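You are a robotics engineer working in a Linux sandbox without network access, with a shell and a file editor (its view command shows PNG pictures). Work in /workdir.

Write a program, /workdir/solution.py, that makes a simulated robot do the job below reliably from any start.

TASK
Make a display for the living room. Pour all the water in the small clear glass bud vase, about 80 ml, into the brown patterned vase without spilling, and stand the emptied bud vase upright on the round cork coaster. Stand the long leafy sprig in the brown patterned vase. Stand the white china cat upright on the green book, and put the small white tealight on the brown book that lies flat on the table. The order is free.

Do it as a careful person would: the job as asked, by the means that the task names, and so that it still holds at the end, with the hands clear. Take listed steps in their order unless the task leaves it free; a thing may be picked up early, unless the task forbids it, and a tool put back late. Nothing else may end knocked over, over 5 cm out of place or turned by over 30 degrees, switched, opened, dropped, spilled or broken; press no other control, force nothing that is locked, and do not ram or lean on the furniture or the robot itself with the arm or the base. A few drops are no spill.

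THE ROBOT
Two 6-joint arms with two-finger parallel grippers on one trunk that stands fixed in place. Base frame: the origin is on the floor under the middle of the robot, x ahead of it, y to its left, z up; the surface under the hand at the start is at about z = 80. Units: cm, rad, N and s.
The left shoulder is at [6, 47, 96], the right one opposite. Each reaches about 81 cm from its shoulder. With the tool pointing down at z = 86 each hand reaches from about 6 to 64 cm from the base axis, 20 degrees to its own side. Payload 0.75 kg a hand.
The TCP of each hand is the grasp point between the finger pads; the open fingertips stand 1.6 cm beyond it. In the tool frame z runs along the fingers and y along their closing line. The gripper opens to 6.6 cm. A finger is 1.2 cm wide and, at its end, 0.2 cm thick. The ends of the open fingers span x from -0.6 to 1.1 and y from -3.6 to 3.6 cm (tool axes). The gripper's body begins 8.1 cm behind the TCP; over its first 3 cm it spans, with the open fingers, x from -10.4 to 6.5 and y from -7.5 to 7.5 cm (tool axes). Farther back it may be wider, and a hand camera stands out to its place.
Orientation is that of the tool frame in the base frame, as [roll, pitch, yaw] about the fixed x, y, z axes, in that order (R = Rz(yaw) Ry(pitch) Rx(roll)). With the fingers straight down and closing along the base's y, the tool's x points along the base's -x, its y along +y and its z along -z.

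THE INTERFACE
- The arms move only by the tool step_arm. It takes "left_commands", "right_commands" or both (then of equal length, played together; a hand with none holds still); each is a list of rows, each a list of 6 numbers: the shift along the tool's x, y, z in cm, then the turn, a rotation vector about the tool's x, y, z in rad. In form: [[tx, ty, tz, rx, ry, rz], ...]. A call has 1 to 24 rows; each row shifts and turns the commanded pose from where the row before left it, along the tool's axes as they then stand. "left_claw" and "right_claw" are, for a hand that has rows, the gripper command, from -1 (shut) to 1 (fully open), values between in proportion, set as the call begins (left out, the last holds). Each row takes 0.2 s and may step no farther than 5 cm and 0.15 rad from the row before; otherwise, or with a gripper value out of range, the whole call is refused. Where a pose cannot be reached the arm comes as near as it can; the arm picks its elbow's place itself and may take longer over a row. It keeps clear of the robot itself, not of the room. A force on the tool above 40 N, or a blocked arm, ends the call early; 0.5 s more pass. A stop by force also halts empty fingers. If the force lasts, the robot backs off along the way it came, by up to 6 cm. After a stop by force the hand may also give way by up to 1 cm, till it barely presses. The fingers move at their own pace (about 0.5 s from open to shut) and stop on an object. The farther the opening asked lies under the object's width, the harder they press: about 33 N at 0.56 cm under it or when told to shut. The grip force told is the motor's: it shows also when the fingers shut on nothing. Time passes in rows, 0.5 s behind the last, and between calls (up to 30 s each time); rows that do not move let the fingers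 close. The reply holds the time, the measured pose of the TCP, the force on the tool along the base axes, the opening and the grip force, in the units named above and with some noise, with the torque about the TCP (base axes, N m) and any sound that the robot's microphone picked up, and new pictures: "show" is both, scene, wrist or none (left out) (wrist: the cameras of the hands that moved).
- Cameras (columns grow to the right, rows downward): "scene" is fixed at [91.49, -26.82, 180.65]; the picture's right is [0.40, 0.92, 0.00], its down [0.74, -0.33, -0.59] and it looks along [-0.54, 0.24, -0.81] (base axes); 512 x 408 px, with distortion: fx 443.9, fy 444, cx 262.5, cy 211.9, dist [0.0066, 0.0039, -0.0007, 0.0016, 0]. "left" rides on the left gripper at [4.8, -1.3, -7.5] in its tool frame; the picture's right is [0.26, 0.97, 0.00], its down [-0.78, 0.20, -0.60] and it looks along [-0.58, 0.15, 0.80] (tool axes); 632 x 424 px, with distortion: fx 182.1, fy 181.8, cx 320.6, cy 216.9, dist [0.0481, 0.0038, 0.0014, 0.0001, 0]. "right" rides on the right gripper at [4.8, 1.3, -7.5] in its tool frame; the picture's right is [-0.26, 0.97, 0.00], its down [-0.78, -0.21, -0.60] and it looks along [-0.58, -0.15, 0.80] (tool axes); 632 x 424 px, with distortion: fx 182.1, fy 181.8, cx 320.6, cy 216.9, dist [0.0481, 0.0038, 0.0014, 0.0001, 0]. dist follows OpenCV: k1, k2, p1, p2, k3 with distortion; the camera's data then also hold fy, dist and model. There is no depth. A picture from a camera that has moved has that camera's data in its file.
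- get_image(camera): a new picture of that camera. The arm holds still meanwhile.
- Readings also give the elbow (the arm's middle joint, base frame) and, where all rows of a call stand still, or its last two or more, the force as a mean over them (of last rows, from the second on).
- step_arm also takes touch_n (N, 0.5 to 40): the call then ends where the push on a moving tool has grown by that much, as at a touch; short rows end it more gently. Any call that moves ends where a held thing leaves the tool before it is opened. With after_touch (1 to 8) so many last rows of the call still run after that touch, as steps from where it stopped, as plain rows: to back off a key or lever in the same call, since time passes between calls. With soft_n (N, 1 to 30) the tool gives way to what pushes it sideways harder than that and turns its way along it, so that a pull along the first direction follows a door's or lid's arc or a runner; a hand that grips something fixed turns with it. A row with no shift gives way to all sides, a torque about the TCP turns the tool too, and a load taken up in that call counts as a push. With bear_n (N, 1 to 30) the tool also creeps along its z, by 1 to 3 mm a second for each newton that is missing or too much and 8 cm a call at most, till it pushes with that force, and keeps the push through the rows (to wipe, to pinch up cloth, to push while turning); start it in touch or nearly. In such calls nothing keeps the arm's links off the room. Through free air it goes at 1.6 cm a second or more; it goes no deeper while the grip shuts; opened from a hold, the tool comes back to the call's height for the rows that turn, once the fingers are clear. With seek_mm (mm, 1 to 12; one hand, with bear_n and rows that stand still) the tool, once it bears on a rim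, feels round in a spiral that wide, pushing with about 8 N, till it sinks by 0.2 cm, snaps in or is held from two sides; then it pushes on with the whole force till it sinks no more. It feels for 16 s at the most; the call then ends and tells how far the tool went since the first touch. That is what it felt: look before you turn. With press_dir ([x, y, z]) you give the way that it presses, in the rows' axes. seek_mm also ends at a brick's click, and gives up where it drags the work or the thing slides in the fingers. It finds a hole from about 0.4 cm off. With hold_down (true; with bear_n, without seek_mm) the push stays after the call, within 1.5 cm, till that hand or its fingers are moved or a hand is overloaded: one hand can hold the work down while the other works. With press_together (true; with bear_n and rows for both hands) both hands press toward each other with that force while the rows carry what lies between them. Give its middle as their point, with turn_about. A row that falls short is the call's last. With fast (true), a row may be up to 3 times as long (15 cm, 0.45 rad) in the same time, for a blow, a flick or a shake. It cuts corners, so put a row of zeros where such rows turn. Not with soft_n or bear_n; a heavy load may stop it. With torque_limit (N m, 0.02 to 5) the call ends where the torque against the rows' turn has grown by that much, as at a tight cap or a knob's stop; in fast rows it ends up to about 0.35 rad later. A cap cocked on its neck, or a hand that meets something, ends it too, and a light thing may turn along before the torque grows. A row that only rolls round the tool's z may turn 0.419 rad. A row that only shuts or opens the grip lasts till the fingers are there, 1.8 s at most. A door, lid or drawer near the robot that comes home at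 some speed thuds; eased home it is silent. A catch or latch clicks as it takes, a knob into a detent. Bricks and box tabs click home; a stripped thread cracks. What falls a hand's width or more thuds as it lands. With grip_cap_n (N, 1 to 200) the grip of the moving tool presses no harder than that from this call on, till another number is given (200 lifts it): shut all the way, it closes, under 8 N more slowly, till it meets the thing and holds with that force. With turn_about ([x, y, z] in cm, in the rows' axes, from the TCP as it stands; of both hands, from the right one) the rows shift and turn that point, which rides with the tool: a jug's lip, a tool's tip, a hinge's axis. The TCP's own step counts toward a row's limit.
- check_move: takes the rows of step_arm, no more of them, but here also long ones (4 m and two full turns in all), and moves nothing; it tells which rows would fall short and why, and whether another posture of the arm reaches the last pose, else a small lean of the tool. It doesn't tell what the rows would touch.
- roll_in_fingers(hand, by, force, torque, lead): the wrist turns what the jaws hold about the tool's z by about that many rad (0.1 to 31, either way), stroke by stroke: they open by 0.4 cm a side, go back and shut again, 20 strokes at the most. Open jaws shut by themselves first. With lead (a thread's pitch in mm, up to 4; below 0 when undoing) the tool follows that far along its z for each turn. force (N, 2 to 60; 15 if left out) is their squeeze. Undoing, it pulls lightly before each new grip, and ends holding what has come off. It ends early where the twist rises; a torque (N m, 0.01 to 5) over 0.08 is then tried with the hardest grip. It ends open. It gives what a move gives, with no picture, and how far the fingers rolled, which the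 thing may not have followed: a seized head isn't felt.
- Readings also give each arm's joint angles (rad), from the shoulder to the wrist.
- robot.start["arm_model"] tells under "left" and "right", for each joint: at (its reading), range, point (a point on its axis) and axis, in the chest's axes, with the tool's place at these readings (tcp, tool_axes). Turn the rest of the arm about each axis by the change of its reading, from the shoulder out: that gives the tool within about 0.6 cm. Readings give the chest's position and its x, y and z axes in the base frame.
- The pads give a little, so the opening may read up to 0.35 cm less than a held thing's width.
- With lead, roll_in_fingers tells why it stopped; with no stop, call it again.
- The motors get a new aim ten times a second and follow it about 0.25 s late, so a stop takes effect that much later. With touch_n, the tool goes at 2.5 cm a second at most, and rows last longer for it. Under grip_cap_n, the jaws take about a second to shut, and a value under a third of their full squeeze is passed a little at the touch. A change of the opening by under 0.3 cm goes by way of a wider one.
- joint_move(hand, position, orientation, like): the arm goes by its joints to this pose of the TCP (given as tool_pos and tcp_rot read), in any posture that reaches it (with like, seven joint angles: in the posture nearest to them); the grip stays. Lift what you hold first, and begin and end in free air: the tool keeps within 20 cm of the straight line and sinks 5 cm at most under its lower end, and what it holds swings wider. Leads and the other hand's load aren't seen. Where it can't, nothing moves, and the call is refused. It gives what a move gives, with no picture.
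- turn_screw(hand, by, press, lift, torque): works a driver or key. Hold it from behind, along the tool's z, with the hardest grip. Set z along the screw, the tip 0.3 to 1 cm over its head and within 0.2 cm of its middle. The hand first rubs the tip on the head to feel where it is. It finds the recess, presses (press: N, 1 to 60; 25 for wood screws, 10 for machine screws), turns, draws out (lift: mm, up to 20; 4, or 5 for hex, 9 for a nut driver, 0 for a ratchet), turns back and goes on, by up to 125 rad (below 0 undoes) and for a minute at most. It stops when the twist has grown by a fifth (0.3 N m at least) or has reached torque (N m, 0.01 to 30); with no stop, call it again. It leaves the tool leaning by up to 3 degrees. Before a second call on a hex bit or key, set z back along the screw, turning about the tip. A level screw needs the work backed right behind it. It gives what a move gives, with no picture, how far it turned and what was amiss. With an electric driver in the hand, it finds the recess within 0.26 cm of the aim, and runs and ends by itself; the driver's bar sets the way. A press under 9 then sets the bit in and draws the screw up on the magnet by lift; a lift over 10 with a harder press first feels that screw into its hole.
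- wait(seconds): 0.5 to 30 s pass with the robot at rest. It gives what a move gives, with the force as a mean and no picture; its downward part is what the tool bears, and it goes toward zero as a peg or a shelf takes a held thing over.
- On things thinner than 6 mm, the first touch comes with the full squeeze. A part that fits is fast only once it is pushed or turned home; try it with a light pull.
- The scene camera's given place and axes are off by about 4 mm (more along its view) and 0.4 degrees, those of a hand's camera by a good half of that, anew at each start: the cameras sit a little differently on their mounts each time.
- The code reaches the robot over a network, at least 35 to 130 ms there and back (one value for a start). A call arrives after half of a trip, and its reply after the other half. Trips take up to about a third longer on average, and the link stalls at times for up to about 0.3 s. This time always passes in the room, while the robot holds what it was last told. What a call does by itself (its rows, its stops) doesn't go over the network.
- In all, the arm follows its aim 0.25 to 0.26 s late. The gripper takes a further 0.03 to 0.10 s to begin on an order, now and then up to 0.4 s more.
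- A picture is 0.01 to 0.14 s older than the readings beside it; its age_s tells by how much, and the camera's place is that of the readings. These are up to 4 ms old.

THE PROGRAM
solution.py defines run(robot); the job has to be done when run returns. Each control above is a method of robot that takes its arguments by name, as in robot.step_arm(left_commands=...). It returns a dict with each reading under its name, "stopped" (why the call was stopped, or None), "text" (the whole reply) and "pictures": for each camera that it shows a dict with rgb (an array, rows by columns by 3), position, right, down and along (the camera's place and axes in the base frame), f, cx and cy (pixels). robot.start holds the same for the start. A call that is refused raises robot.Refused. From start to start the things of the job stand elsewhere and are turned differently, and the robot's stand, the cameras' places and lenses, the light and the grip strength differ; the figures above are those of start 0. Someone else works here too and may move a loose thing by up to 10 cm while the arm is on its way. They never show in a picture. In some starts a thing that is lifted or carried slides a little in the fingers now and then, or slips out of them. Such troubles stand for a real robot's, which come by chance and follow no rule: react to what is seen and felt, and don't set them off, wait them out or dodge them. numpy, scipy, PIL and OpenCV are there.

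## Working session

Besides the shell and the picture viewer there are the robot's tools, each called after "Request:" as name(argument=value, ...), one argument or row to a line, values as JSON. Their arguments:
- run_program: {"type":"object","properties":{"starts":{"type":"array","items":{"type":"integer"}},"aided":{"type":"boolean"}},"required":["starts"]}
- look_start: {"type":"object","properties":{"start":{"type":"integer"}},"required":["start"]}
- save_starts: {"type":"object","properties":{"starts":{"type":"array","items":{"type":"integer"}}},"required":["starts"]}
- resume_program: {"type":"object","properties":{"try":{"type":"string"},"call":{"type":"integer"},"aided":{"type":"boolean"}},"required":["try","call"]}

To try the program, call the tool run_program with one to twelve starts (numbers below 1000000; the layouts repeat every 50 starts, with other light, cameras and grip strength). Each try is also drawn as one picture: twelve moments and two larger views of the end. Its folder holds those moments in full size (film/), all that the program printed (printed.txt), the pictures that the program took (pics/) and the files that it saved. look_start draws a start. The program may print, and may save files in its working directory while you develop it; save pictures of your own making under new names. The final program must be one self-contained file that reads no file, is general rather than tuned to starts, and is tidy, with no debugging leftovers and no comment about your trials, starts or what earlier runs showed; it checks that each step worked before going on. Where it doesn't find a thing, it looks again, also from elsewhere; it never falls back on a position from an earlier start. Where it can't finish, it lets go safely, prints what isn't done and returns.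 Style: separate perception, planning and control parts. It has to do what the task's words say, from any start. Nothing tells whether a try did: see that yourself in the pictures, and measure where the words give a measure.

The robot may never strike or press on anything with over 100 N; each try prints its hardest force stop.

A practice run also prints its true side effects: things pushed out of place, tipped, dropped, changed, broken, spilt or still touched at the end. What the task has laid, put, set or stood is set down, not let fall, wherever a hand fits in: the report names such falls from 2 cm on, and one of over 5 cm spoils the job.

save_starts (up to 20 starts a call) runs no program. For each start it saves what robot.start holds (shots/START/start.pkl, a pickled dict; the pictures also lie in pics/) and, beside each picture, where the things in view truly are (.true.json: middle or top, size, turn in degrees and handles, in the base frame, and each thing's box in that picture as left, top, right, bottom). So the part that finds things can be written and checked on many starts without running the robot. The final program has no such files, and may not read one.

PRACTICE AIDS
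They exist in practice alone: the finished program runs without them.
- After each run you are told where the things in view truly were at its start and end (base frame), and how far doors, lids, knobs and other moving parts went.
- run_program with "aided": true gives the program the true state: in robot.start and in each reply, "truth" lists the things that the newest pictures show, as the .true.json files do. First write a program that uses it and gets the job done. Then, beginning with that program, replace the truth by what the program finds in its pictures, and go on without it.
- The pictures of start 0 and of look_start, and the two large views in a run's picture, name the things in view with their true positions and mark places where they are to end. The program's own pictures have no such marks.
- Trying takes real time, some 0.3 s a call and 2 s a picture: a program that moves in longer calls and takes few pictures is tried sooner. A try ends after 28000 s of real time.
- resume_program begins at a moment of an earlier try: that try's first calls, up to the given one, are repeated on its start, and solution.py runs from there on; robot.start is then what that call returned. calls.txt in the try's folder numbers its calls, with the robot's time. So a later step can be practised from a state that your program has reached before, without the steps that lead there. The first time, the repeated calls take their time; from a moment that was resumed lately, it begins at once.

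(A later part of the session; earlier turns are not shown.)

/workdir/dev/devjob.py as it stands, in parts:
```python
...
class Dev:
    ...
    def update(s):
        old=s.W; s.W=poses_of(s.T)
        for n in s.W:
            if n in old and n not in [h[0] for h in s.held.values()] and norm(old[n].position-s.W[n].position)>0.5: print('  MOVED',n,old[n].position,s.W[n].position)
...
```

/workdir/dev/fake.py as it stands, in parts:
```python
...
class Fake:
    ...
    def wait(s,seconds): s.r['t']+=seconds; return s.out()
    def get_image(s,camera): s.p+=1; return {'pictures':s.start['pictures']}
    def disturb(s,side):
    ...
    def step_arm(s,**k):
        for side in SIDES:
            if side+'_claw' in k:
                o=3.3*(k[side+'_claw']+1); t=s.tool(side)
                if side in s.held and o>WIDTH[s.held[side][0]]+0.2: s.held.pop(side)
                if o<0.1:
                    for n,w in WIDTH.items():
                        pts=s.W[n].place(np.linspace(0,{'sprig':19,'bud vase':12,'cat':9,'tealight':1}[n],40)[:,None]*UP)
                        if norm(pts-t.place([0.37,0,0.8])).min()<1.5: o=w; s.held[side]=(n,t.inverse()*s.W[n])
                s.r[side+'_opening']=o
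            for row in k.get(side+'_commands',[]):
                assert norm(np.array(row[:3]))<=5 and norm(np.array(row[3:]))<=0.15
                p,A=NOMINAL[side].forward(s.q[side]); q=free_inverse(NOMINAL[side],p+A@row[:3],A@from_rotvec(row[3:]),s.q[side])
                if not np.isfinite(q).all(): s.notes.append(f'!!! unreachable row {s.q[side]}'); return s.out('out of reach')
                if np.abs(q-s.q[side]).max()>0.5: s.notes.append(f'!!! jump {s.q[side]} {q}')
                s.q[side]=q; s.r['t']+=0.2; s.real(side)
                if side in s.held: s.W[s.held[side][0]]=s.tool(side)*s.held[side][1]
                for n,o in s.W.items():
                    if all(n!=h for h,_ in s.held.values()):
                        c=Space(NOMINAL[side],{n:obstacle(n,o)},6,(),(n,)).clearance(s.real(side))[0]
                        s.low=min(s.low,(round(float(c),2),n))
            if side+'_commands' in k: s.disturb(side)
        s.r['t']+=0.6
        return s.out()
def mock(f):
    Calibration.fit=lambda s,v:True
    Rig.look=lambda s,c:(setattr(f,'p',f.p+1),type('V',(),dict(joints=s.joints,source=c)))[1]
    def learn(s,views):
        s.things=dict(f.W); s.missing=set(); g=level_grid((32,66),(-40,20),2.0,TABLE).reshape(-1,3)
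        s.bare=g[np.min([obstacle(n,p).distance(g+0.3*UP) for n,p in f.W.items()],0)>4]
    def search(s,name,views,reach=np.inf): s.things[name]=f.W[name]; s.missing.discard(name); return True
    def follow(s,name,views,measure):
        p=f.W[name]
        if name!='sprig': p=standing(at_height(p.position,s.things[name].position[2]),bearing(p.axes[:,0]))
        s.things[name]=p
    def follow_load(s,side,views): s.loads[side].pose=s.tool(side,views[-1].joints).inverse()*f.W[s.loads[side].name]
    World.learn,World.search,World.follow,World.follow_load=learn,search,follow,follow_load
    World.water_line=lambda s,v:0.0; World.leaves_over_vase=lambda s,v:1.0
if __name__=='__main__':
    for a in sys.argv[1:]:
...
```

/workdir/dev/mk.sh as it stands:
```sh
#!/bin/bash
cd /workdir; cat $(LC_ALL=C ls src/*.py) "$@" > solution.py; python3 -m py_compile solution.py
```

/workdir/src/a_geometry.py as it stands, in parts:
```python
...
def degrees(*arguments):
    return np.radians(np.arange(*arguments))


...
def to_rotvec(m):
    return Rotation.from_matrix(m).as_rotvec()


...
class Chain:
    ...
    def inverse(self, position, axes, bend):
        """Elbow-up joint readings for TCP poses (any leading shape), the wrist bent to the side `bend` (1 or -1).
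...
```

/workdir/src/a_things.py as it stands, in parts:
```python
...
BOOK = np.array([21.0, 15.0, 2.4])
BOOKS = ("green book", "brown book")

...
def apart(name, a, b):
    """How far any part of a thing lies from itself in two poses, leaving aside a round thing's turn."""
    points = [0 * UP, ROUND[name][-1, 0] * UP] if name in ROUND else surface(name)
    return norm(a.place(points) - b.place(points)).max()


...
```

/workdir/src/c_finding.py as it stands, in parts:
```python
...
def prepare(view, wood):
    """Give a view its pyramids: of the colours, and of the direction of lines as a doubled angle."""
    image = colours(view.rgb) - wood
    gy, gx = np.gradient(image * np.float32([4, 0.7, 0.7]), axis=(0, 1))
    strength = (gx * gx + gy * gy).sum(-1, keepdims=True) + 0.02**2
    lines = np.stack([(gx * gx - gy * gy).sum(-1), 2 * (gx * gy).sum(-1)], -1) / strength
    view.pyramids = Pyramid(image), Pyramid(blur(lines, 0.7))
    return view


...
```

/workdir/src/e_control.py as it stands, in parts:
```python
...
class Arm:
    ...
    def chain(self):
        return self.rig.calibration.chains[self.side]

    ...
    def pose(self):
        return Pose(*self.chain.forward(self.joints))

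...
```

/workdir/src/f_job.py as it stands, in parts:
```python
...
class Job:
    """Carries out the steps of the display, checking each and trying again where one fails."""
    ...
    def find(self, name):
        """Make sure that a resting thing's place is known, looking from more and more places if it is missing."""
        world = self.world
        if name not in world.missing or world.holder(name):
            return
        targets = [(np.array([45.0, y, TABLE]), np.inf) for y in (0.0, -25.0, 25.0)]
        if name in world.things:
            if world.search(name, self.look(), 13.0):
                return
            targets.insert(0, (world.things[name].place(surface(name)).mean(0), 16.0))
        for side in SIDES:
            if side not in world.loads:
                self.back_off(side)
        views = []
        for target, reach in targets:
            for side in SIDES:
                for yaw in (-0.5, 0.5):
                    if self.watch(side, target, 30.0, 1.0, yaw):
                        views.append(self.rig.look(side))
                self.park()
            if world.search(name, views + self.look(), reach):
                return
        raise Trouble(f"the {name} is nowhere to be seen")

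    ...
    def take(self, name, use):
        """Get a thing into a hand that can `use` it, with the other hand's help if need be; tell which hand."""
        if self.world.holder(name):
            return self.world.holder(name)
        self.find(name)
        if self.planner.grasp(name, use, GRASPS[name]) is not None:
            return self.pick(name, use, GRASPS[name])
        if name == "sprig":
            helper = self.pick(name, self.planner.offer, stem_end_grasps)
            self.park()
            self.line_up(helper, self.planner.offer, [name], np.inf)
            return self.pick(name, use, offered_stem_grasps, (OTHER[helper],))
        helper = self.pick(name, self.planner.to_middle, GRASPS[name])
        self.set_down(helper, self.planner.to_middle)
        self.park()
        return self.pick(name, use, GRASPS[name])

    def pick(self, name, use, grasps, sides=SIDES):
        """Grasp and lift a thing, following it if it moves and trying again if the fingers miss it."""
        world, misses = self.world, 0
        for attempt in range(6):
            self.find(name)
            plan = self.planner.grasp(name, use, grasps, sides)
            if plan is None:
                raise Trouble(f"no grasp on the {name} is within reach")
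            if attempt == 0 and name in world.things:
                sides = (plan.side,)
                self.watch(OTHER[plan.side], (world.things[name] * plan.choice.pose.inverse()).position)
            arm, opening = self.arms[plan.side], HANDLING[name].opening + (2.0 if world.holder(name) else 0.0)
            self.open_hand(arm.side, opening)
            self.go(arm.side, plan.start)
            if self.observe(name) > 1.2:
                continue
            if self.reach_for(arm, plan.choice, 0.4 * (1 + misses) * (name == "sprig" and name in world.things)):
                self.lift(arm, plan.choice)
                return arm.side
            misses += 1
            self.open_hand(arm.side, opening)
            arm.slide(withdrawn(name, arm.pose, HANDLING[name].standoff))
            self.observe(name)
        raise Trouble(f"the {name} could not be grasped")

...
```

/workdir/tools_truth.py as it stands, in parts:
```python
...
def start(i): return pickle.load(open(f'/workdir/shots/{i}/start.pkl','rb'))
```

```bash
cd /workdir && cat > dev/harness.py <<'EOF'


# ---------------- development harness ----------------
import pickle, time, copy, traceback
np.set_printoptions(precision=2, suppress=True, linewidth=200)
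cv2.setNumThreads(1)
LOG = dict(calls=[], obs=[], survey=[], trace=[])
NOW = dict(truth={}, n=0, t=0.0)
def say(*a):
    LOG['trace'].append(f"[{NOW['n']} {NOW['t']:.0f}s] " + ' '.join(str(x) for x in a))
def pack(v):
    d = dict(v.__dict__); d['horizon'] = d['free'] = d['pyramids'] = None; return d
def state(w):
    return dict(things={n: tuple(p) for n, p in w.things.items()}, loads={s: (l.name, tuple(l.pose), tuple(l.origin)) for s, l in w.loads.items()},
                missing=set(w.missing), planted=w.planted)
def wrap(cls, name, before=None, after=None):
    inner = getattr(cls, name)
    def outer(self, *a, **k):
        token = before(self, *a, **k) if before else None
        result = inner(self, *a, **k)
        if after: after(self, token, result, *a, **k)
        return result
    setattr(cls, name, outer)
def _called(self, token, reply, name, **k):
    NOW['n'] += 1; NOW['t'] = reply.get('t', NOW['t'])
    for t in reply.get('truth', []) or []:
        n = t['name']
        if n == 'book': n = 'green book' if t['centre'][1] > 0 else 'brown book'
        NOW['truth'][n] = dict(t, call=NOW['n'])
    LOG['calls'].append((name, k, {a: b for a, b in reply.items() if a not in ('pictures',)}, {s: (a.wanted, a.aim) for s, a in self.arms.items()}))
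    if reply.get('stopped'): say('STOPPED', reply['stopped'])
    if 'heard' in reply.get('text', ''): say('HEARD', reply['text'][reply['text'].index('heard'):][:80].replace('\n', ' '))
    if 'out of reach' in reply.get('text', ''): say('OUT OF REACH')
wrap(Rig, 'call', after=_called)
SC = []
wrap(Matcher, 'resting', after=lambda s, t, r, pose, pull=0.0: pull and SC.append(f'{s.name[:5]} {r.score:.2f}/{r.shown:.1f}/{apart(s.name, pose, r.pose):.1f}'))
wrap(Matcher, 'held', after=lambda s, t, r, pose, pivot: SC.append(f'HELD {s.name[:5]} {r.score:.2f}/{r.shown:.1f}/{apart(s.name, pose, r.pose):.1f} d={(pose.inverse() * r.pose).position} r={np.degrees(to_rotvec((pose.inverse() * r.pose).axes))}'))
wrap(Matcher, 'search', after=lambda s, t, r, *a, **k: SC.append(f'SEARCH {s.name[:7]} {r.score:.2f}/{r.shown:.1f} at {r.pose.position}'))
def _obs_after(self, token, result, views, focus):
    LOG['obs'].append(dict(n=NOW['n'], views=[pack(v) for v in views], before=token, after=state(self), focus=focus, truth=copy.deepcopy(NOW['truth']), shift=result))
    say(f'obs#{len(LOG["obs"]) - 1}', focus, f'shift {result:.2f} missing {self.missing or ""}\n      ', ' | '.join(SC)); SC.clear()
wrap(World, 'observe', before=lambda s, *a: state(s), after=_obs_after)
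def _search_after(self, token, result, name, views, reach=np.inf):
    if reach is not np.inf or LOG['survey']:
        LOG['obs'].append(dict(n=NOW['n'], views=[pack(v) for v in views], before=token, after=state(self), focus=('search', name), truth=copy.deepcopy(NOW['truth']), shift=reach))
    say('search', name, result, ' | '.join(SC)); SC.clear()
wrap(World, 'search', before=lambda s, *a, **k: state(s), after=_search_after)
def _learn_after(self, token, result, views):
    LOG.update(survey=[pack(v) for v in views], woods=self.woods, values=self.calibration.values, bare=self.bare, truth0=copy.deepcopy(NOW['truth']), state0=state(self))
wrap(World, 'learn', after=_learn_after)
wrap(Calibration, 'fit', after=lambda s, t, r, v: say('calibration', r, np.degrees(s.values[6:12]), np.degrees(s.values[23:29])))
wrap(World, 'water_line', after=lambda s, t, r, v: say(f'water line {r:.2f}'))
def _leaves(s, t, r, views):
    LOG['obs'].append(dict(n=NOW['n'], views=[pack(v) for v in views], before=state(s), after=state(s), focus=('leaves',), truth=copy.deepcopy(NOW['truth']), shift=r))
    say(f'leaves {r:.2f}')
wrap(World, 'leaves_over_vase', after=_leaves)
def _show(a):
    return [getattr(x, '__name__', getattr(x, 'side', x)) if not isinstance(x, (Load, np.ndarray)) else '.' for x in a]
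for _name in ('survey', 'take', 'pick', 'lift', 'line_up', 'set_down', 'let_go', 'move', 'pour', 'tip', 'plant', 'recover', 'finish', 'back_off'):
    wrap(Job, _name, before=(lambda n: lambda s, *a, **k: say('>>', n, *_show(a)))(_name))
wrap(Job, 'watch', after=lambda s, t, r, side, *a, **k: r or say('no watch', side))
wrap(Job, 'reach_for', after=lambda s, t, r, arm, load, press: say('reach_for', r, 'opening', arm.opening, 'q', arm.joints))
_attempt = Job.attempt
def attempt(self, action, *arguments):
    def traced(*a):
        try: action(*a)
        except Trouble as e:
            say('TROUBLE', e, '@', ' < '.join(f.name for f in traceback.extract_tb(e.__traceback__)[::-1] if f.name not in ('outer', 'traced'))); raise
    return _attempt(self, traced, *arguments)
Job.attempt = attempt
_run = run
def run(robot):
    for t in robot.start.get('truth', []) or []:
        NOW['truth'][t['name'] if t['name'] != 'book' else 'green book' if t['centre'][1] > 0 else 'brown book'] = dict(t, call=0)
    try:
        _run(robot)
    except Exception:
        say('CRASH', traceback.format_exc()); print(traceback.format_exc()[-600:])
    say('cpu', round(time.process_time()))
    pickle.dump(LOG, open('log.pkl', 'wb')); open('trace.txt', 'w').write('\n'.join(LOG['trace']) + '\n')
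EOF
dev/mk.sh dev/harness.py
```

```text
(no output)
```

Request:
run_program(
  starts=[1,0],
  aided=true,
)

```text
start 1: the program ran to its end; ended at 762 s after 478 calls; force stops 0; side effects: none; picture: runs/011_start1/film.png
truly, at the start (base frame, cm): bud vase middle [48.2, -14.7, 87.5], turned 65.0 degrees; brown patterned vase middle [48.0, -2.0, 89.5], turned -90.0 degrees; coaster middle [35.0, -16.1, 80.3], turned -175.0 degrees; bay sprig middle [60.1, -6.0, 80.5], turned 0.0 degrees; white china cat middle [39.6, 13.8, 85.1], turned -63.0 degrees; book middle [33.5, 30.3, 81.2], turned -180.0 degrees; tealight middle [38.9, 5.1, 80.8], turned 168.0 degrees; book middle [33.5, -41.7, 81.2], turned -180.0 degrees
truly, at the end (base frame, cm): bud vase middle [35.0, -16.1, 88.1], turned 70.0 degrees; brown patterned vase middle [48.0, -2.0, 89.5], turned -90.0 degrees; coaster middle [35.0, -16.1, 80.3], turned -175.0 degrees; bay sprig middle [46.6, -3.1, 98.2], turned 75.0 degrees; white china cat middle [33.5, 30.2, 87.5], turned -30.0 degrees; book middle [33.5, 30.2, 81.2], turned -179.0 degrees; tealight middle [33.8, -41.9, 83.2], turned -19.0 degrees; book middle [33.5, -41.7, 81.2], turned -180.0 degrees
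truly, parts that move: water mister trigger turns from 0 (shut) to 20 (open) degrees: -0 at the start, -0 to -0 on the way, -0 at the end; third table drawer slides from 0 (shut) to 340 (open) mm: 0 at the start, 0 to 0 on the way, 0 at the end; radio tuning knob turns from 0 (shut) to 270 (open) degrees: 0 at the start, 0 to 0 on the way, 0 at the end; radio volume knob turns from 0 (shut) to 270 (open) degrees: 0 at the start, 0 to 0 on the way, 0 at the end; second table drawer slides from 0 (shut) to 340 (open) mm: 0 at the start, 0 to 0 on the way, 0 at the end
Trouble: the coaster is nowhere to be seen.
Trouble: the coaster is nowhere to be seen.
Trouble: the coaster is nowhere to be seen.
Trouble: the coaster is nowhere to be seen.
Not done: stand the emptied bud vase on the coaster.

start 0: the program ran to its end; ended at 3194 s after 1757 calls; force stops 0; side effects: carved vase tipped; spilled 15 ml or g; carved vase was pushed out of place; something was spilt; picture: runs/011_start0/film.png
truly, at the start (base frame, cm): bud vase middle [50.2, -13.7, 87.5], turned -172.0 degrees; brown patterned vase middle [41.2, 0.6, 89.5], turned 103.0 degrees; coaster middle [34.8, -19.6, 80.3], turned -23.0 degrees; bay sprig middle [60.1, -1.0, 80.5], turned 0.0 degrees; white china cat middle [28.9, 18.7, 85.1], turned 89.0 degrees; book middle [33.5, 35.2, 81.2], turned -180.0 degrees; tealight middle [38.2, 15.1, 80.8], turned -89.0 degrees; book middle [33.5, -36.8, 81.2], turned -180.0 degrees
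truly, at the end (base frame, cm): bud vase middle [35.1, -19.6, 88.1], turned -162.0 degrees; brown patterned vase middle [37.7, -11.1, 84.9], turned -133.0 degrees; coaster middle [34.8, -19.6, 80.3], turned -23.0 degrees; bay sprig middle [46.8, -20.4, 83.5], turned -152.0 degrees; white china cat middle [33.7, 35.0, 87.5], turned 162.0 degrees; book middle [33.5, 35.2, 81.2], turned -178.0 degrees; tealight middle [44.1, 20.1, 80.8], turned -84.0 degrees; book middle [33.5, -36.8, 81.2], turned -180.0 degrees
truly, parts that move: water mister trigger turns from 0 (shut) to 20 (open) degrees: -0 at the start, -0 to -0 on the way, -0 at the end; third table drawer slides from 0 (shut) to 340 (open) mm: 0 at the start, 0 to 0 on the way, 0 at the end; radio tuning knob turns from 0 (shut) to 270 (open) degrees: 0 at the start, 0 to 0 on the way, 0 at the end; radio volume knob turns from 0 (shut) to 270 (open) degrees: 0 at the start, 0 to 0 on the way, 0 at the end; second table drawer slides from 0 (shut) to 340 (open) mm: 0 at the start, 0 to 0 on the way, 0 at the end
Trouble: no grasp on the tealight is within reach.
Trouble: the left hand cannot go on with the tealight as it holds it.
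Trouble: the sprig is nowhere to be seen.
Trouble: the sprig is nowhere to be seen.
Trouble: the sprig is nowhere to be seen.
Trouble: the sprig is nowhere to be seen.
Trouble: the sprig is nowhere to be seen.
Trouble: the left hand cannot go on with the tealight as it holds it.
Trouble: the sprig is nowhere to be seen.
Trouble: the sprig is nowhere to be seen.
Trouble: the vase is nowhere to be seen.
Trouble: the sprig is nowhere to be seen.
Trouble: the sprig is nowhere to be seen.
Trouble: the left hand cannot go on with the tealight as it holds it.
Trouble: the sprig is nowhere to be seen.
Trouble: the sprig is nowhere to be seen.
Trouble: the vase is nowhere to be seen.
Trouble: the sprig is nowhere to be seen.
Trouble: the sprig is nowhere to be seen.
Trouble: the left hand cannot go on with the tealight as it holds it.
Trouble: the sprig is nowhere to be seen.
Trouble: the sprig is nowhere to be seen.
Trouble: the coaster is nowhere to be seen.
Trouble: the sprig is nowhere to be seen.
Trouble: the sprig is nowhere to be seen.
Trouble: the vase is nowhere to be seen.
Trouble: the sprig is nowhere to be seen.
Trouble: the sprig is nowhere to be seen.
Not done: put the tealight on the brown book.
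Not done: stand the emptied bud vase on the coaster.
Not done: stand the sprig in the vase.
```

```bash
cd /workdir && cat runs/011_start1/trace.txt | cut -c1-330 | head -150
```

```text
[0 0s] >> survey
[53 135s] calibration True [ 0.17 -0.18 -0.39 -0.48 -1.27  4.  ] [-0.23  0.55 -0.38  0.52 -0.86 -1.74]
[53 135s] search vase True SEARCH vase 0.64/10.8 at [48.42 -2.11 80.  ]
[53 135s] search green book True SEARCH green b 0.65/5.1 at [33.93 30.19 80.  ]
[53 135s] search brown book True SEARCH brown b 0.51/3.9 at [ 34.1  -41.96  80.  ]
[53 135s] search cat True SEARCH cat 0.51/6.1 at [39.75 13.61 80.  ]
[53 135s] search tealight True SEARCH tealigh 0.74/5.3 at [39.28  4.97 80.  ]
[53 135s] search coaster True SEARCH coaster 0.59/6.6 at [ 35.34 -16.4   80.  ]
[53 135s] search sprig True SEARCH sprig 0.54/5.2 at [60.38 11.72 80.35]
[53 135s] search bud vase True SEARCH bud vas 0.44/9.3 at [ 48.76 -14.78  80.  ]
[53 135s] >> move cat
[53 135s] >> take cat to_goal
[53 135s] >> pick cat to_goal cat_grasps
[58 171s] obs#0 ('cat',) shift 0.20 missing 
       vase 0.67/2.1/0.0 | green 0.53/0.6/0.1 | brown 0.34/0.5/0.6 | SEARCH brown b 0.30/0.5 at [ 28.18 -42.07  80.  ] | cat 0.43/1.6/0.2 | teali 0.67/1.0/0.1 | coast 0.36/0.4/0.2 | SEARCH coaster 0.36/0.4 at [ 35.47 -16.22  80.  ] | sprig 0.42/0.8/0.2 | bud v 0.40/1.4/0.4
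[64 175s] obs#1 ('cat',) shift 0.15 missing 
       vase 0.68/2.1/0.1 | green 0.54/0.6/0.1 | brown 0.34/0.5/0.6 | SEARCH brown b 0.31/0.5 at [ 28.18 -42.15  80.  ] | cat 0.43/1.4/0.2 | teali 0.65/0.9/0.2 | coast 0.36/0.4/0.2 | SEARCH coaster 0.36/0.4 at [ 35.47 -16.22  80.  ] | sprig 0.43/0.8/0.1 | bud v 0.38/1.1/0.4 | SEARCH bud vas 0.38/1.1 at [ 48.33 -14.82  80.  ]
[66 180s] reach_for True opening 3.85 q [-0.78  0.52  1.39 -0.01  1.24  0.35]
[66 180s] >> lift left .
[67 182s] >> set_down left to_goal green book
[67 182s] >> line_up left to_goal ['cat', 'green book'] 1.5
[71 185s] obs#2 ('cat', 'green book') shift 0.13 missing 
       HELD cat 0.29/1.4/0.1 d=[-0.09  0.09 -0.  ] r=[0.3  0.05 0.  ] | vase 0.68/1.7/0.1 | green 0.58/1.1/0.1 | brown 0.34/0.5/0.6 | SEARCH brown b 0.31/0.5 at [ 28.23 -42.15  80.  ] | teali 0.50/0.3/0.1 | SEARCH tealigh 0.50/0.3 at [39.2   4.97 80.  ] | coast 0.36/0.4/0.2 | SEARCH coaster 0.36/0.4 at [ 35.47 -16.22  80.  ] | s
[74 190s] >> let_go left
[80 197s] obs#3 ('cat',) shift 0.32 missing 
       vase 0.69/1.7/0.1 | green 0.61/1.3/0.1 | brown 0.34/0.5/0.7 | SEARCH brown b 0.30/0.5 at [ 28.18 -42.11  80.  ] | teali 0.49/0.3/0.1 | SEARCH tealigh 0.49/0.3 at [39.2   4.97 80.  ] | coast 0.36/0.4/0.2 | SEARCH coaster 0.36/0.4 at [ 35.47 -16.22  80.  ] | sprig 0.42/0.8/0.2 | bud v 0.34/0.7/0.3 | SEARCH bud vas 0.44/0.2 
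[82 203s] >> move tealight
[82 203s] >> take tealight to_goal
[82 203s] >> pick tealight to_goal tealight_grasps
[89 216s] obs#4 ('tealight',) shift 0.08 missing 
       vase 0.64/1.4/0.1 | green 0.52/0.5/0.1 | brown 0.37/0.6/0.3 | SEARCH brown b 0.31/0.7 at [ 28.5  -42.15  80.  ] | teali 0.55/1.4/0.1 | SEARCH tealigh 0.55/1.4 at [39.38  4.96 80.  ] | coast 0.48/0.4/0.2 | sprig 0.41/0.6/0.2 | bud v 0.37/0.7/0.4 | SEARCH bud vas 0.37/0.7 at [ 48.33 -14.82  80.  ] | cat 0.21/0.4/0.3 | SEARC
[95 221s] obs#5 ('tealight',) shift 0.06 missing 
       vase 0.63/1.4/0.1 | green 0.51/0.4/0.0 | brown 0.38/0.7/0.3 | SEARCH brown b 0.32/0.8 at [ 28.48 -42.11  80.  ] | teali 0.50/1.0/0.1 | SEARCH tealigh 0.50/1.0 at [39.4   4.93 80.  ] | coast 0.48/0.4/0.2 | sprig 0.40/0.6/0.2 | bud v 0.38/0.7/0.4 | cat 0.21/0.4/0.2 | SEARCH cat 0.21/0.4 at [33.61 29.96 82.4 ]
[97 226s] reach_for True opening 3.64 q [ 1.08  0.93  0.95 -0.29  1.05 -2.31]
[97 226s] >> lift right .
[98 228s] >> set_down right to_goal brown book
[98 228s] >> line_up right to_goal ['tealight', 'brown book'] 1.5
[104 241s] obs#6 ('tealight', 'brown book') shift 0.82 missing 
       HELD teali 0.66/0.7/0.8 d=[ 0.24  0.1  -0.78] r=[ 0.35 -1.85 -0.  ] | vase 0.57/1.5/0.1 | green 0.52/0.4/0.1 | brown 0.34/0.8/0.3 | SEARCH brown b 0.30/0.9 at [ 28.57 -41.72  80.  ] | coast 0.48/0.9/0.1 | sprig 0.40/0.6/0.3 | bud v 0.33/1.3/0.4 | SEARCH bud vas 0.33/1.3 at [ 48.63 -15.2   80.  ] | cat 0.21/0.4/0.2 | SEARC
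[107 247s] >> let_go right
[113 252s] obs#7 ('tealight',) shift 0.18 missing 
       vase 0.57/1.5/0.1 | green 0.52/0.4/0.1 | brown 0.37/1.1/0.1 | SEARCH brown b 0.18/1.2 at [ 25.39 -51.28  80.  ] | coast 0.48/1.0/0.1 | sprig 0.40/0.6/0.2 | bud v 0.33/1.3/0.4 | SEARCH bud vas 0.33/1.3 at [ 48.32 -14.85  80.  ] | cat 0.21/0.4/0.2 | SEARCH cat 0.21/0.4 at [33.61 29.96 82.4 ] | teali 0.66/1.2/0.2
[116 261s] >> pour
[116 261s] >> take bud vase pour_and_place
[116 261s] >> pick bud vase pour_and_place bud_grasps
[122 270s] obs#8 ('bud vase',) shift 0.19 missing 
       vase 0.68/1.9/0.1 | green 0.46/0.3/0.2 | SEARCH green b 0.46/0.3 at [33.83 29.98 80.  ] | brown 0.33/0.5/0.5 | SEARCH brown b 0.12/0.4 at [ 36.73 -25.82  80.  ] | coast 0.12/0.0/0.0 | sprig 0.30/1.2/0.2 | SEARCH sprig 0.30/1.2 at [60.3  11.55 80.35] | bud v 0.47/2.9/0.2 | cat 0.22/0.4/0.2 | SEARCH cat 0.22/0.4 at [33.6  2
[126 275s] obs#9 ('bud vase',) shift 0.10 missing 
       vase 0.68/1.9/0.1 | green 0.45/0.3/0.2 | SEARCH green b 0.45/0.3 at [33.87 29.98 80.  ] | brown 0.33/0.5/0.4 | SEARCH brown b 0.28/0.5 at [ 28.13 -42.02  80.  ] | coast 0.00/0.0/0.0 | sprig 0.29/1.3/0.1 | SEARCH sprig 0.29/1.3 at [60.29 11.8  80.35] | bud v 0.48/2.5/0.1 | cat 0.22/0.4/0.3 | SEARCH cat 0.22/0.4 at [33.59 2
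[128 281s] reach_for True opening 1.55 q [ 0.64  0.43  2.14  0.   -0.7  -0.07]
[128 281s] >> lift right .
[130 286s] >> line_up right pour ('bud vase', 'vase') 1.0
[134 290s] obs#10 ('bud vase', 'vase') shift 0.21 missing 
       HELD bud v 0.48/1.2/0.2 d=[-0.11 -0.08 -0.13] r=[-0.9  0.6 -0. ] | vase 0.56/1.7/0.1 | green 0.48/0.3/0.1 | SEARCH green b 0.48/0.3 at [33.92 30.02 80.  ] | brown 0.38/0.6/0.4 | SEARCH brown b 0.22/0.7 at [ 39.08 -42.19  80.  ] | coast 0.00/0.0/0.0 | sprig 0.33/0.5/0.2 | SEARCH sprig 0.33/0.5 at [60.68 11.86 80.35] | cat 
[134 290s] >> tip right (np.float64(1.1623310374312985), np.int64(-1))
[140 298s] obs#11 ('bud vase', 'vase') shift 0.50 missing 
       HELD bud v 0.43/1.5/0.5 d=[-0.15  0.22  0.34] r=[ 1.55 -0.65  0.  ] | vase 0.60/1.3/0.1 | green 0.48/0.3/0.1 | SEARCH green b 0.48/0.3 at [33.92 30.02 80.  ] | brown 0.39/0.6/0.5 | SEARCH brown b 0.24/0.7 at [ 38.52 -39.28  80.  ] | coast 0.43/0.3/0.2 | SEARCH coaster 0.43/0.3 at [ 35.51 -16.22  80.  ] | sprig 0.39/0.6/0.
[151 323s] obs#12 ('bud vase', 'vase') shift 0.67 missing 
       HELD bud v 0.47/1.2/0.7 d=[-0.19 -0.62 -0.17] r=[-2.81  1.85  0.  ] | vase 0.56/1.7/0.1 | green 0.48/0.3/0.1 | SEARCH green b 0.48/0.3 at [33.92 30.02 80.  ] | brown 0.38/0.6/0.4 | SEARCH brown b 0.22/0.7 at [ 39.   -42.19  80.  ] | coast 0.00/0.0/0.0 | sprig 0.34/0.5/0.3 | SEARCH sprig 0.34/0.5 at [60.59 11.6  80.35] | c
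[151 323s] water line 0.30
[152 329s] >> move bud vase
[152 329s] >> take bud vase to_goal
[152 329s] >> set_down right to_goal coaster
[152 329s] >> line_up right to_goal ['bud vase', 'coaster'] 1.5
[156 334s] obs#13 ('bud vase', 'coaster') shift 0.44 missing 
       HELD bud v 0.44/1.0/0.4 d=[ 0.29  0.33 -0.01] r=[ 0.65 -2.16  0.  ] | vase 0.57/1.6/0.1 | green 0.60/0.9/0.1 | brown 0.34/0.6/0.5 | SEARCH brown b 0.29/0.6 at [ 28.3  -42.07  80.  ] | coast 0.35/0.8/0.2 | SEARCH coaster 0.35/0.8 at [ 35.24 -16.13  80.  ] | sprig 0.25/1.1/0.2 | SEARCH sprig 0.25/1.1 at [60.36 11.67 80.35] 
[160 342s] >> let_go right
[166 348s] obs#14 ('bud vase',) shift 0.35 missing {'coaster'}
       vase 0.44/2.1/0.1 | SEARCH vase 0.44/2.1 at [48.38 -2.2  80.  ] | green 0.59/0.9/0.1 | brown 0.31/0.5/0.5 | SEARCH brown b 0.28/0.6 at [ 28.22 -42.07  80.  ] | coast 0.28/0.8/0.1 | SEARCH coaster 0.28/0.8 at [ 35.33 -16.3   80.  ] | sprig 0.34/1.0/0.1 | SEARCH sprig 0.34/1.0 at [60.52 11.68 80.35] | cat 0.32/1.5/0.2 | SEA
[169 359s] >> plant
[169 359s] >> take sprig insertion
[169 359s] >> pick sprig insertion stem_grasps
[175 369s] obs#15 ('sprig',) shift 2.82 missing {'coaster'}
       vase 0.68/1.6/0.2 | green 0.38/0.2/0.1 | brown 0.40/0.7/0.5 | SEARCH brown b 0.23/0.8 at [ 39.61 -42.11  80.  ] | coast 0.24/0.1/0.1 | sprig 0.43/0.8/0.3 | cat 0.15/0.2/0.5 | teali 0.55/0.8/0.1 | SEARCH tealigh 0.55/0.9 at [ 34.27 -41.95  82.4 ] | bud v 0.29/0.3/0.2 | SEARCH bud vas 0.39/0.3 at [ 36.84 -18.71  80.  ]
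[179 374s] obs#16 ('sprig',) shift 0.08 missing {'coaster'}
       vase 0.68/1.7/0.2 | green 0.38/0.2/0.1 | brown 0.40/0.7/0.5 | SEARCH brown b 0.18/0.8 at [ 39.17 -39.11  80.  ] | coast 0.19/0.1/0.0 | sprig 0.44/0.8/0.1 | cat 0.15/0.2/0.5 | teali 0.58/0.9/0.1 | SEARCH tealigh 0.58/0.9 at [ 34.27 -41.94  82.4 ] | bud v 0.32/0.3/0.1 | SEARCH bud vas 0.32/0.3 at [ 36.13 -18.53  80.  ]
[183 376s] obs#17 ('sprig',) shift 0.13 missing {'coaster'}
       vase 0.69/1.7/0.2 | green 0.38/0.2/0.1 | brown 0.39/0.7/0.4 | SEARCH brown b 0.21/0.8 at [ 42.57 -42.15  80.  ] | coast 0.00/0.0/0.0 | sprig 0.40/0.8/0.1 | cat 0.15/0.2/0.5 | teali 0.60/0.9/0.1 | bud v 0.27/0.4/0.1 | SEARCH bud vas 0.24/0.4 at [ 35.25 -15.74  80.  ]
[185 381s] reach_for True opening 0.43 q [ 0.5   1.13  0.67  0.67  0.96 -1.5 ]
[185 381s] >> lift right .
[187 385s] >> line_up right insertion ('sprig', 'vase') 0.7
[193 397s] obs#18 ('sprig', 'vase') shift 3.52 missing {'coaster'}
       HELD sprig 0.30/1.3/3.4 d=[-0.54  3.25  0.62] r=[10.44  1.34 -0.  ] | vase 0.68/1.5/0.1 | green 0.45/0.3/0.2 | SEARCH green b 0.45/0.3 at [33.95 29.98 80.  ] | brown 0.35/0.6/0.5 | SEARCH brown b 0.17/0.7 at [ 42.54 -42.28  80.  ] | coast 0.31/0.4/0.2 | SEARCH coaster 0.31/0.4 at [ 35.55 -16.27  80.  ] | cat 0.21/0.4/0.2 
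[197 401s] obs#19 ('sprig', 'vase') shift 0.39 missing {'coaster'}
       HELD sprig 0.33/1.3/0.4 d=[0.15 0.17 0.03] r=[ 0.83 -0.51 -0.  ] | vase 0.68/1.5/0.0 | green 0.43/0.3/0.1 | SEARCH green b 0.43/0.3 at [34.   29.98 80.  ] | brown 0.37/0.6/0.5 | SEARCH brown b 0.20/0.7 at [ 38.83 -39.19  80.  ] | coast 0.31/0.4/0.2 | SEARCH coaster 0.31/0.4 at [ 35.49 -16.25  80.  ] | cat 0.21/0.4/0.2 | S
[203 408s] obs#20 ('sprig',) shift 0.18 missing {'coaster'}
       HELD sprig 0.31/1.1/0.2 d=[ 0.18 -0.01  0.04] r=[-0.03 -0.45  0.  ] | vase 0.68/1.5/0.0 | green 0.43/0.3/0.1 | SEARCH green b 0.43/0.3 at [33.96 29.98 80.  ] | brown 0.35/0.6/0.4 | SEARCH brown b 0.18/0.7 at [ 39.57 -42.19  80.  ] | coast 0.33/0.4/0.2 | SEARCH coaster 0.33/0.4 at [ 35.49 -16.29  80.  ] | cat 0.21/0.4/0.2 
[204 413s] >> let_go right
[210 419s] leaves 0.55
[217 430s] obs#22 () shift 0.00 missing {'coaster'}
       vase 0.60/1.7/0.1 | green 0.59/0.9/0.1 | brown 0.40/0.9/0.4 | SEARCH brown b 0.40/0.9 at [ 34.06 -42.08  80.  ] | coast 0.33/1.2/0.2 | SEARCH coaster 0.33/1.2 at [ 35.38 -16.35  80.  ] | cat 0.34/1.3/0.2 | SEARCH cat 0.34/1.3 at [33.67 29.99 82.4 ] | teali 0.65/0.9/0.1 | bud v 0.36/1.9/0.6 | SEARCH bud vas 0.36/1.9 at [ 3
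[220 430s] leaves 0.44
[220 430s] >> move bud vase
[223 430s] search coaster False SEARCH coaster 0.33/1.2 at [ 35.38 -16.35  80.  ]
[223 430s] >> back_off right
[223 430s] >> back_off left
[237 452s] search coaster False SEARCH coaster 0.31/4.2 at [ 35.46 -16.35  80.  ]
[250 472s] search coaster False SEARCH coaster 0.31/5.2 at [ 35.46 -16.35  80.  ]
[264 492s] search coaster False SEARCH coaster 0.30/6.4 at [ 35.46 -16.35  80.  ]
[277 511s] search coaster False SEARCH coaster 0.30/6.5 at [ 35.46 -16.35  80.  ]
[277 511s] TROUBLE the coaster is nowhere to be seen @ find < move
[277 511s] >> recover
[277 511s] >> back_off right
[277 511s] >> back_off left
[280 511s] obs#29 () shift 0.00 missing {'coaster'}
       vase 0.61/1.7/0.0 | green 0.59/0.9/0.2 | brown 0.40/0.9/0.4 | SEARCH brown b 0.40/0.9 at [ 34.02 -42.07  80.  ] | coast 0.32/1.3/0.2 | SEARCH coaster 0.33/1.3 at [ 35.38 -16.39  80.  ] | cat 0.34/1.3/0.2 | SEARCH cat 0.34/1.3 at [33.66 29.94 82.4 ] | teali 0.66/1.0/0.0 | bud v 0.35/1.9/0.6 | SEARCH bud vas 0.35/1.9 at [ 3
[283 511s] obs#30 () shift 0.00 missing {'coaster'}
       vase 0.60/1.7/0.0 | green 0.60/0.9/0.1 | brown 0.40/0.9/0.4 | SEARCH brown b 0.40/0.9 at [ 33.98 -42.08  80.  ] | coast 0.32/1.3/0.2 | SEARCH coaster 0.32/1.3 at [ 35.38 -16.39  80.  ] | cat 0.34/1.3/0.2 | SEARCH cat 0.34/1.3 at [33.66 29.94 82.4 ] | teali 0.66/1.0/0.0 | bud v 0.35/1.9/0.6 | SEARCH bud vas 0.35/1.9 at [ 3
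[286 511s] leaves 0.45
[286 511s] >> move bud vase
[289 511s] search coaster False SEARCH coaster 0.33/1.3 at [ 35.33 -16.35  80.  ]
[289 511s] >> back_off right
[289 511s] >> back_off left
[302 535s] search coaster False SEARCH coaster 0.32/4.2 at [ 35.42 -16.31  80.  ]
[315 555s] search coaster False SEARCH coaster 0.30/5.2 at [ 35.42 -16.31  80.  ]
[328 574s] search coaster False SEARCH coaster 0.30/6.4 at [ 35.46 -16.35  80.  ]
[341 593s] search coaster False SEARCH coaster 0.30/6.5 at [ 35.46 -16.35  80.  ]
[341 593s] TROUBLE the coaster is nowhere to be seen @ find < move
[341 593s] >> recover
[341 593s] >> back_off right
[341 593s] >> back_off left
[344 593s] obs#37 () shift 0.00 missing {'coaster'}
       vase 0.61/1.7/0.1 | green 0.60/0.9/0.2 | brown 0.39/0.9/0.4 | SEARCH brown b 0.39/0.9 at [ 34.02 -42.08  80.  ] | coast 0.33/1.2/0.2 | SEARCH coaster 0.33/1.2 at [ 35.38 -16.31  80.  ] | cat 0.33/1.3/0.2 | SEARCH cat 0.33/1.3 at [33.66 29.93 82.4 ] | teali 0.66/1.0/0.0 | bud v 0.35/1.9/0.6 | SEARCH bud vas 0.35/1.9 at [ 3
[347 593s] obs#38 () shift 0.00 missing {'coaster'}
       vase 0.60/1.7/0.1 | green 0.60/0.9/0.1 | brown 0.39/0.9/0.5 | SEARCH brown b 0.39/0.9 at [ 34.02 -42.04  80.  ] | coast 0.32/1.2/0.2 | SEARCH coaster 0.32/1.2 at [ 35.42 -16.35  80.  ] | cat 0.33/1.3/0.1 | SEARCH cat 0.33/1.3 at [33.66 29.98 82.4 ] | teali 0.66/1.0/0.0 | bud v 0.35/1.9/0.5 | SEARCH bud vas 0.36/1.9 at [ 3
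[350 593s] leaves 0.45
[350 593s] >> move bud vase
[353 593s] search coaster False SEARCH coaster 0.32/1.2 at [ 35.38 -16.31  80.  ]
[353 593s] >> back_off right
[353 593s] >> back_off left
[366 616s] search coaster False SEARCH coaster 0.31/4.2 at [ 35.38 -16.31  80.  ]
[379 636s] search coaster False SEARCH coaster 0.30/5.2 at [ 35.42 -16.35  80.  ]
[392 655s] search coaster False SEARCH coaster 0.29/6.4 at [ 35.42 -16.35  80.  ]
[405 675s] search coaster False SEARCH coaster 0.29/6.5 at [ 35.42 -16.35  80.  ]
[405 675s] TROUBLE the coaster is nowhere to be seen @ find < move
[405 675s] >> recover
[405 675s] >> back_off right
[405 675s] >> back_off left
[408 675s] obs#45 () shift 0.00 missing {'coaster'}
       vase 0.60/1.7/0.1 | green 0.59/0.9/0.1 | brown 0.40/0.9/0.4 | SEARCH brown b 0.37/0.9 at [ 34.94 -42.04  80.  ] | coast 0.31/1.3/0.2 | SEARCH coaster 0.31/1.3 at [ 35.38 -16.43  80.  ] | cat 0.34/1.3/0.2 | SEARCH cat 0.34/1.3 at [33.67 29.95 82.4 ] | teali 0.66/1.0/0.0 | bud v 0.34/1.9/0.5 | SEARCH bud vas 0.35/1.9 at [ 3
[411 675s] obs#46 () shift 0.00 missing {'coaster'}
       vase 0.61/1.7/0.0 | green 0.59/0.9/0.1 | brown 0.41/0.9/0.4 | SEARCH brown b 0.41/0.9 at [ 34.02 -42.09  80.  ] | coast 0.32/1.3/0.2 | SEARCH coaster 0.32/1.3 at [ 35.38 -16.39  80.  ] | cat 0.34/1.3/0.1 | SEARCH cat 0.34/1.3 at [33.71 29.94 82.4 ] | teali 0.66/1.0/0.1 | bud v 0.34/1.9/0.6 | SEARCH bud vas 0.35/1.8 at [ 3
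[414 675s] leaves 0.46
[414 675s] >> move bud vase
[417 675s] search coaster False SEARCH coaster 0.32/1.3 at [ 35.38 -16.39  80.  ]
[417 675s] >> back_off right
[417 675s] >> back_off left
[430 698s] search coaster False SEARCH coaster 0.32/4.2 at [ 35.42 -16.35  80.  ]
[443 718s] search coaster False SEARCH coaster 0.31/5.2 at [ 35.42 -16.35  80.  ]
[456 737s] search coaster False SEARCH coaster 0.30/6.3 at [ 35.46 -16.35  80.  ]
```

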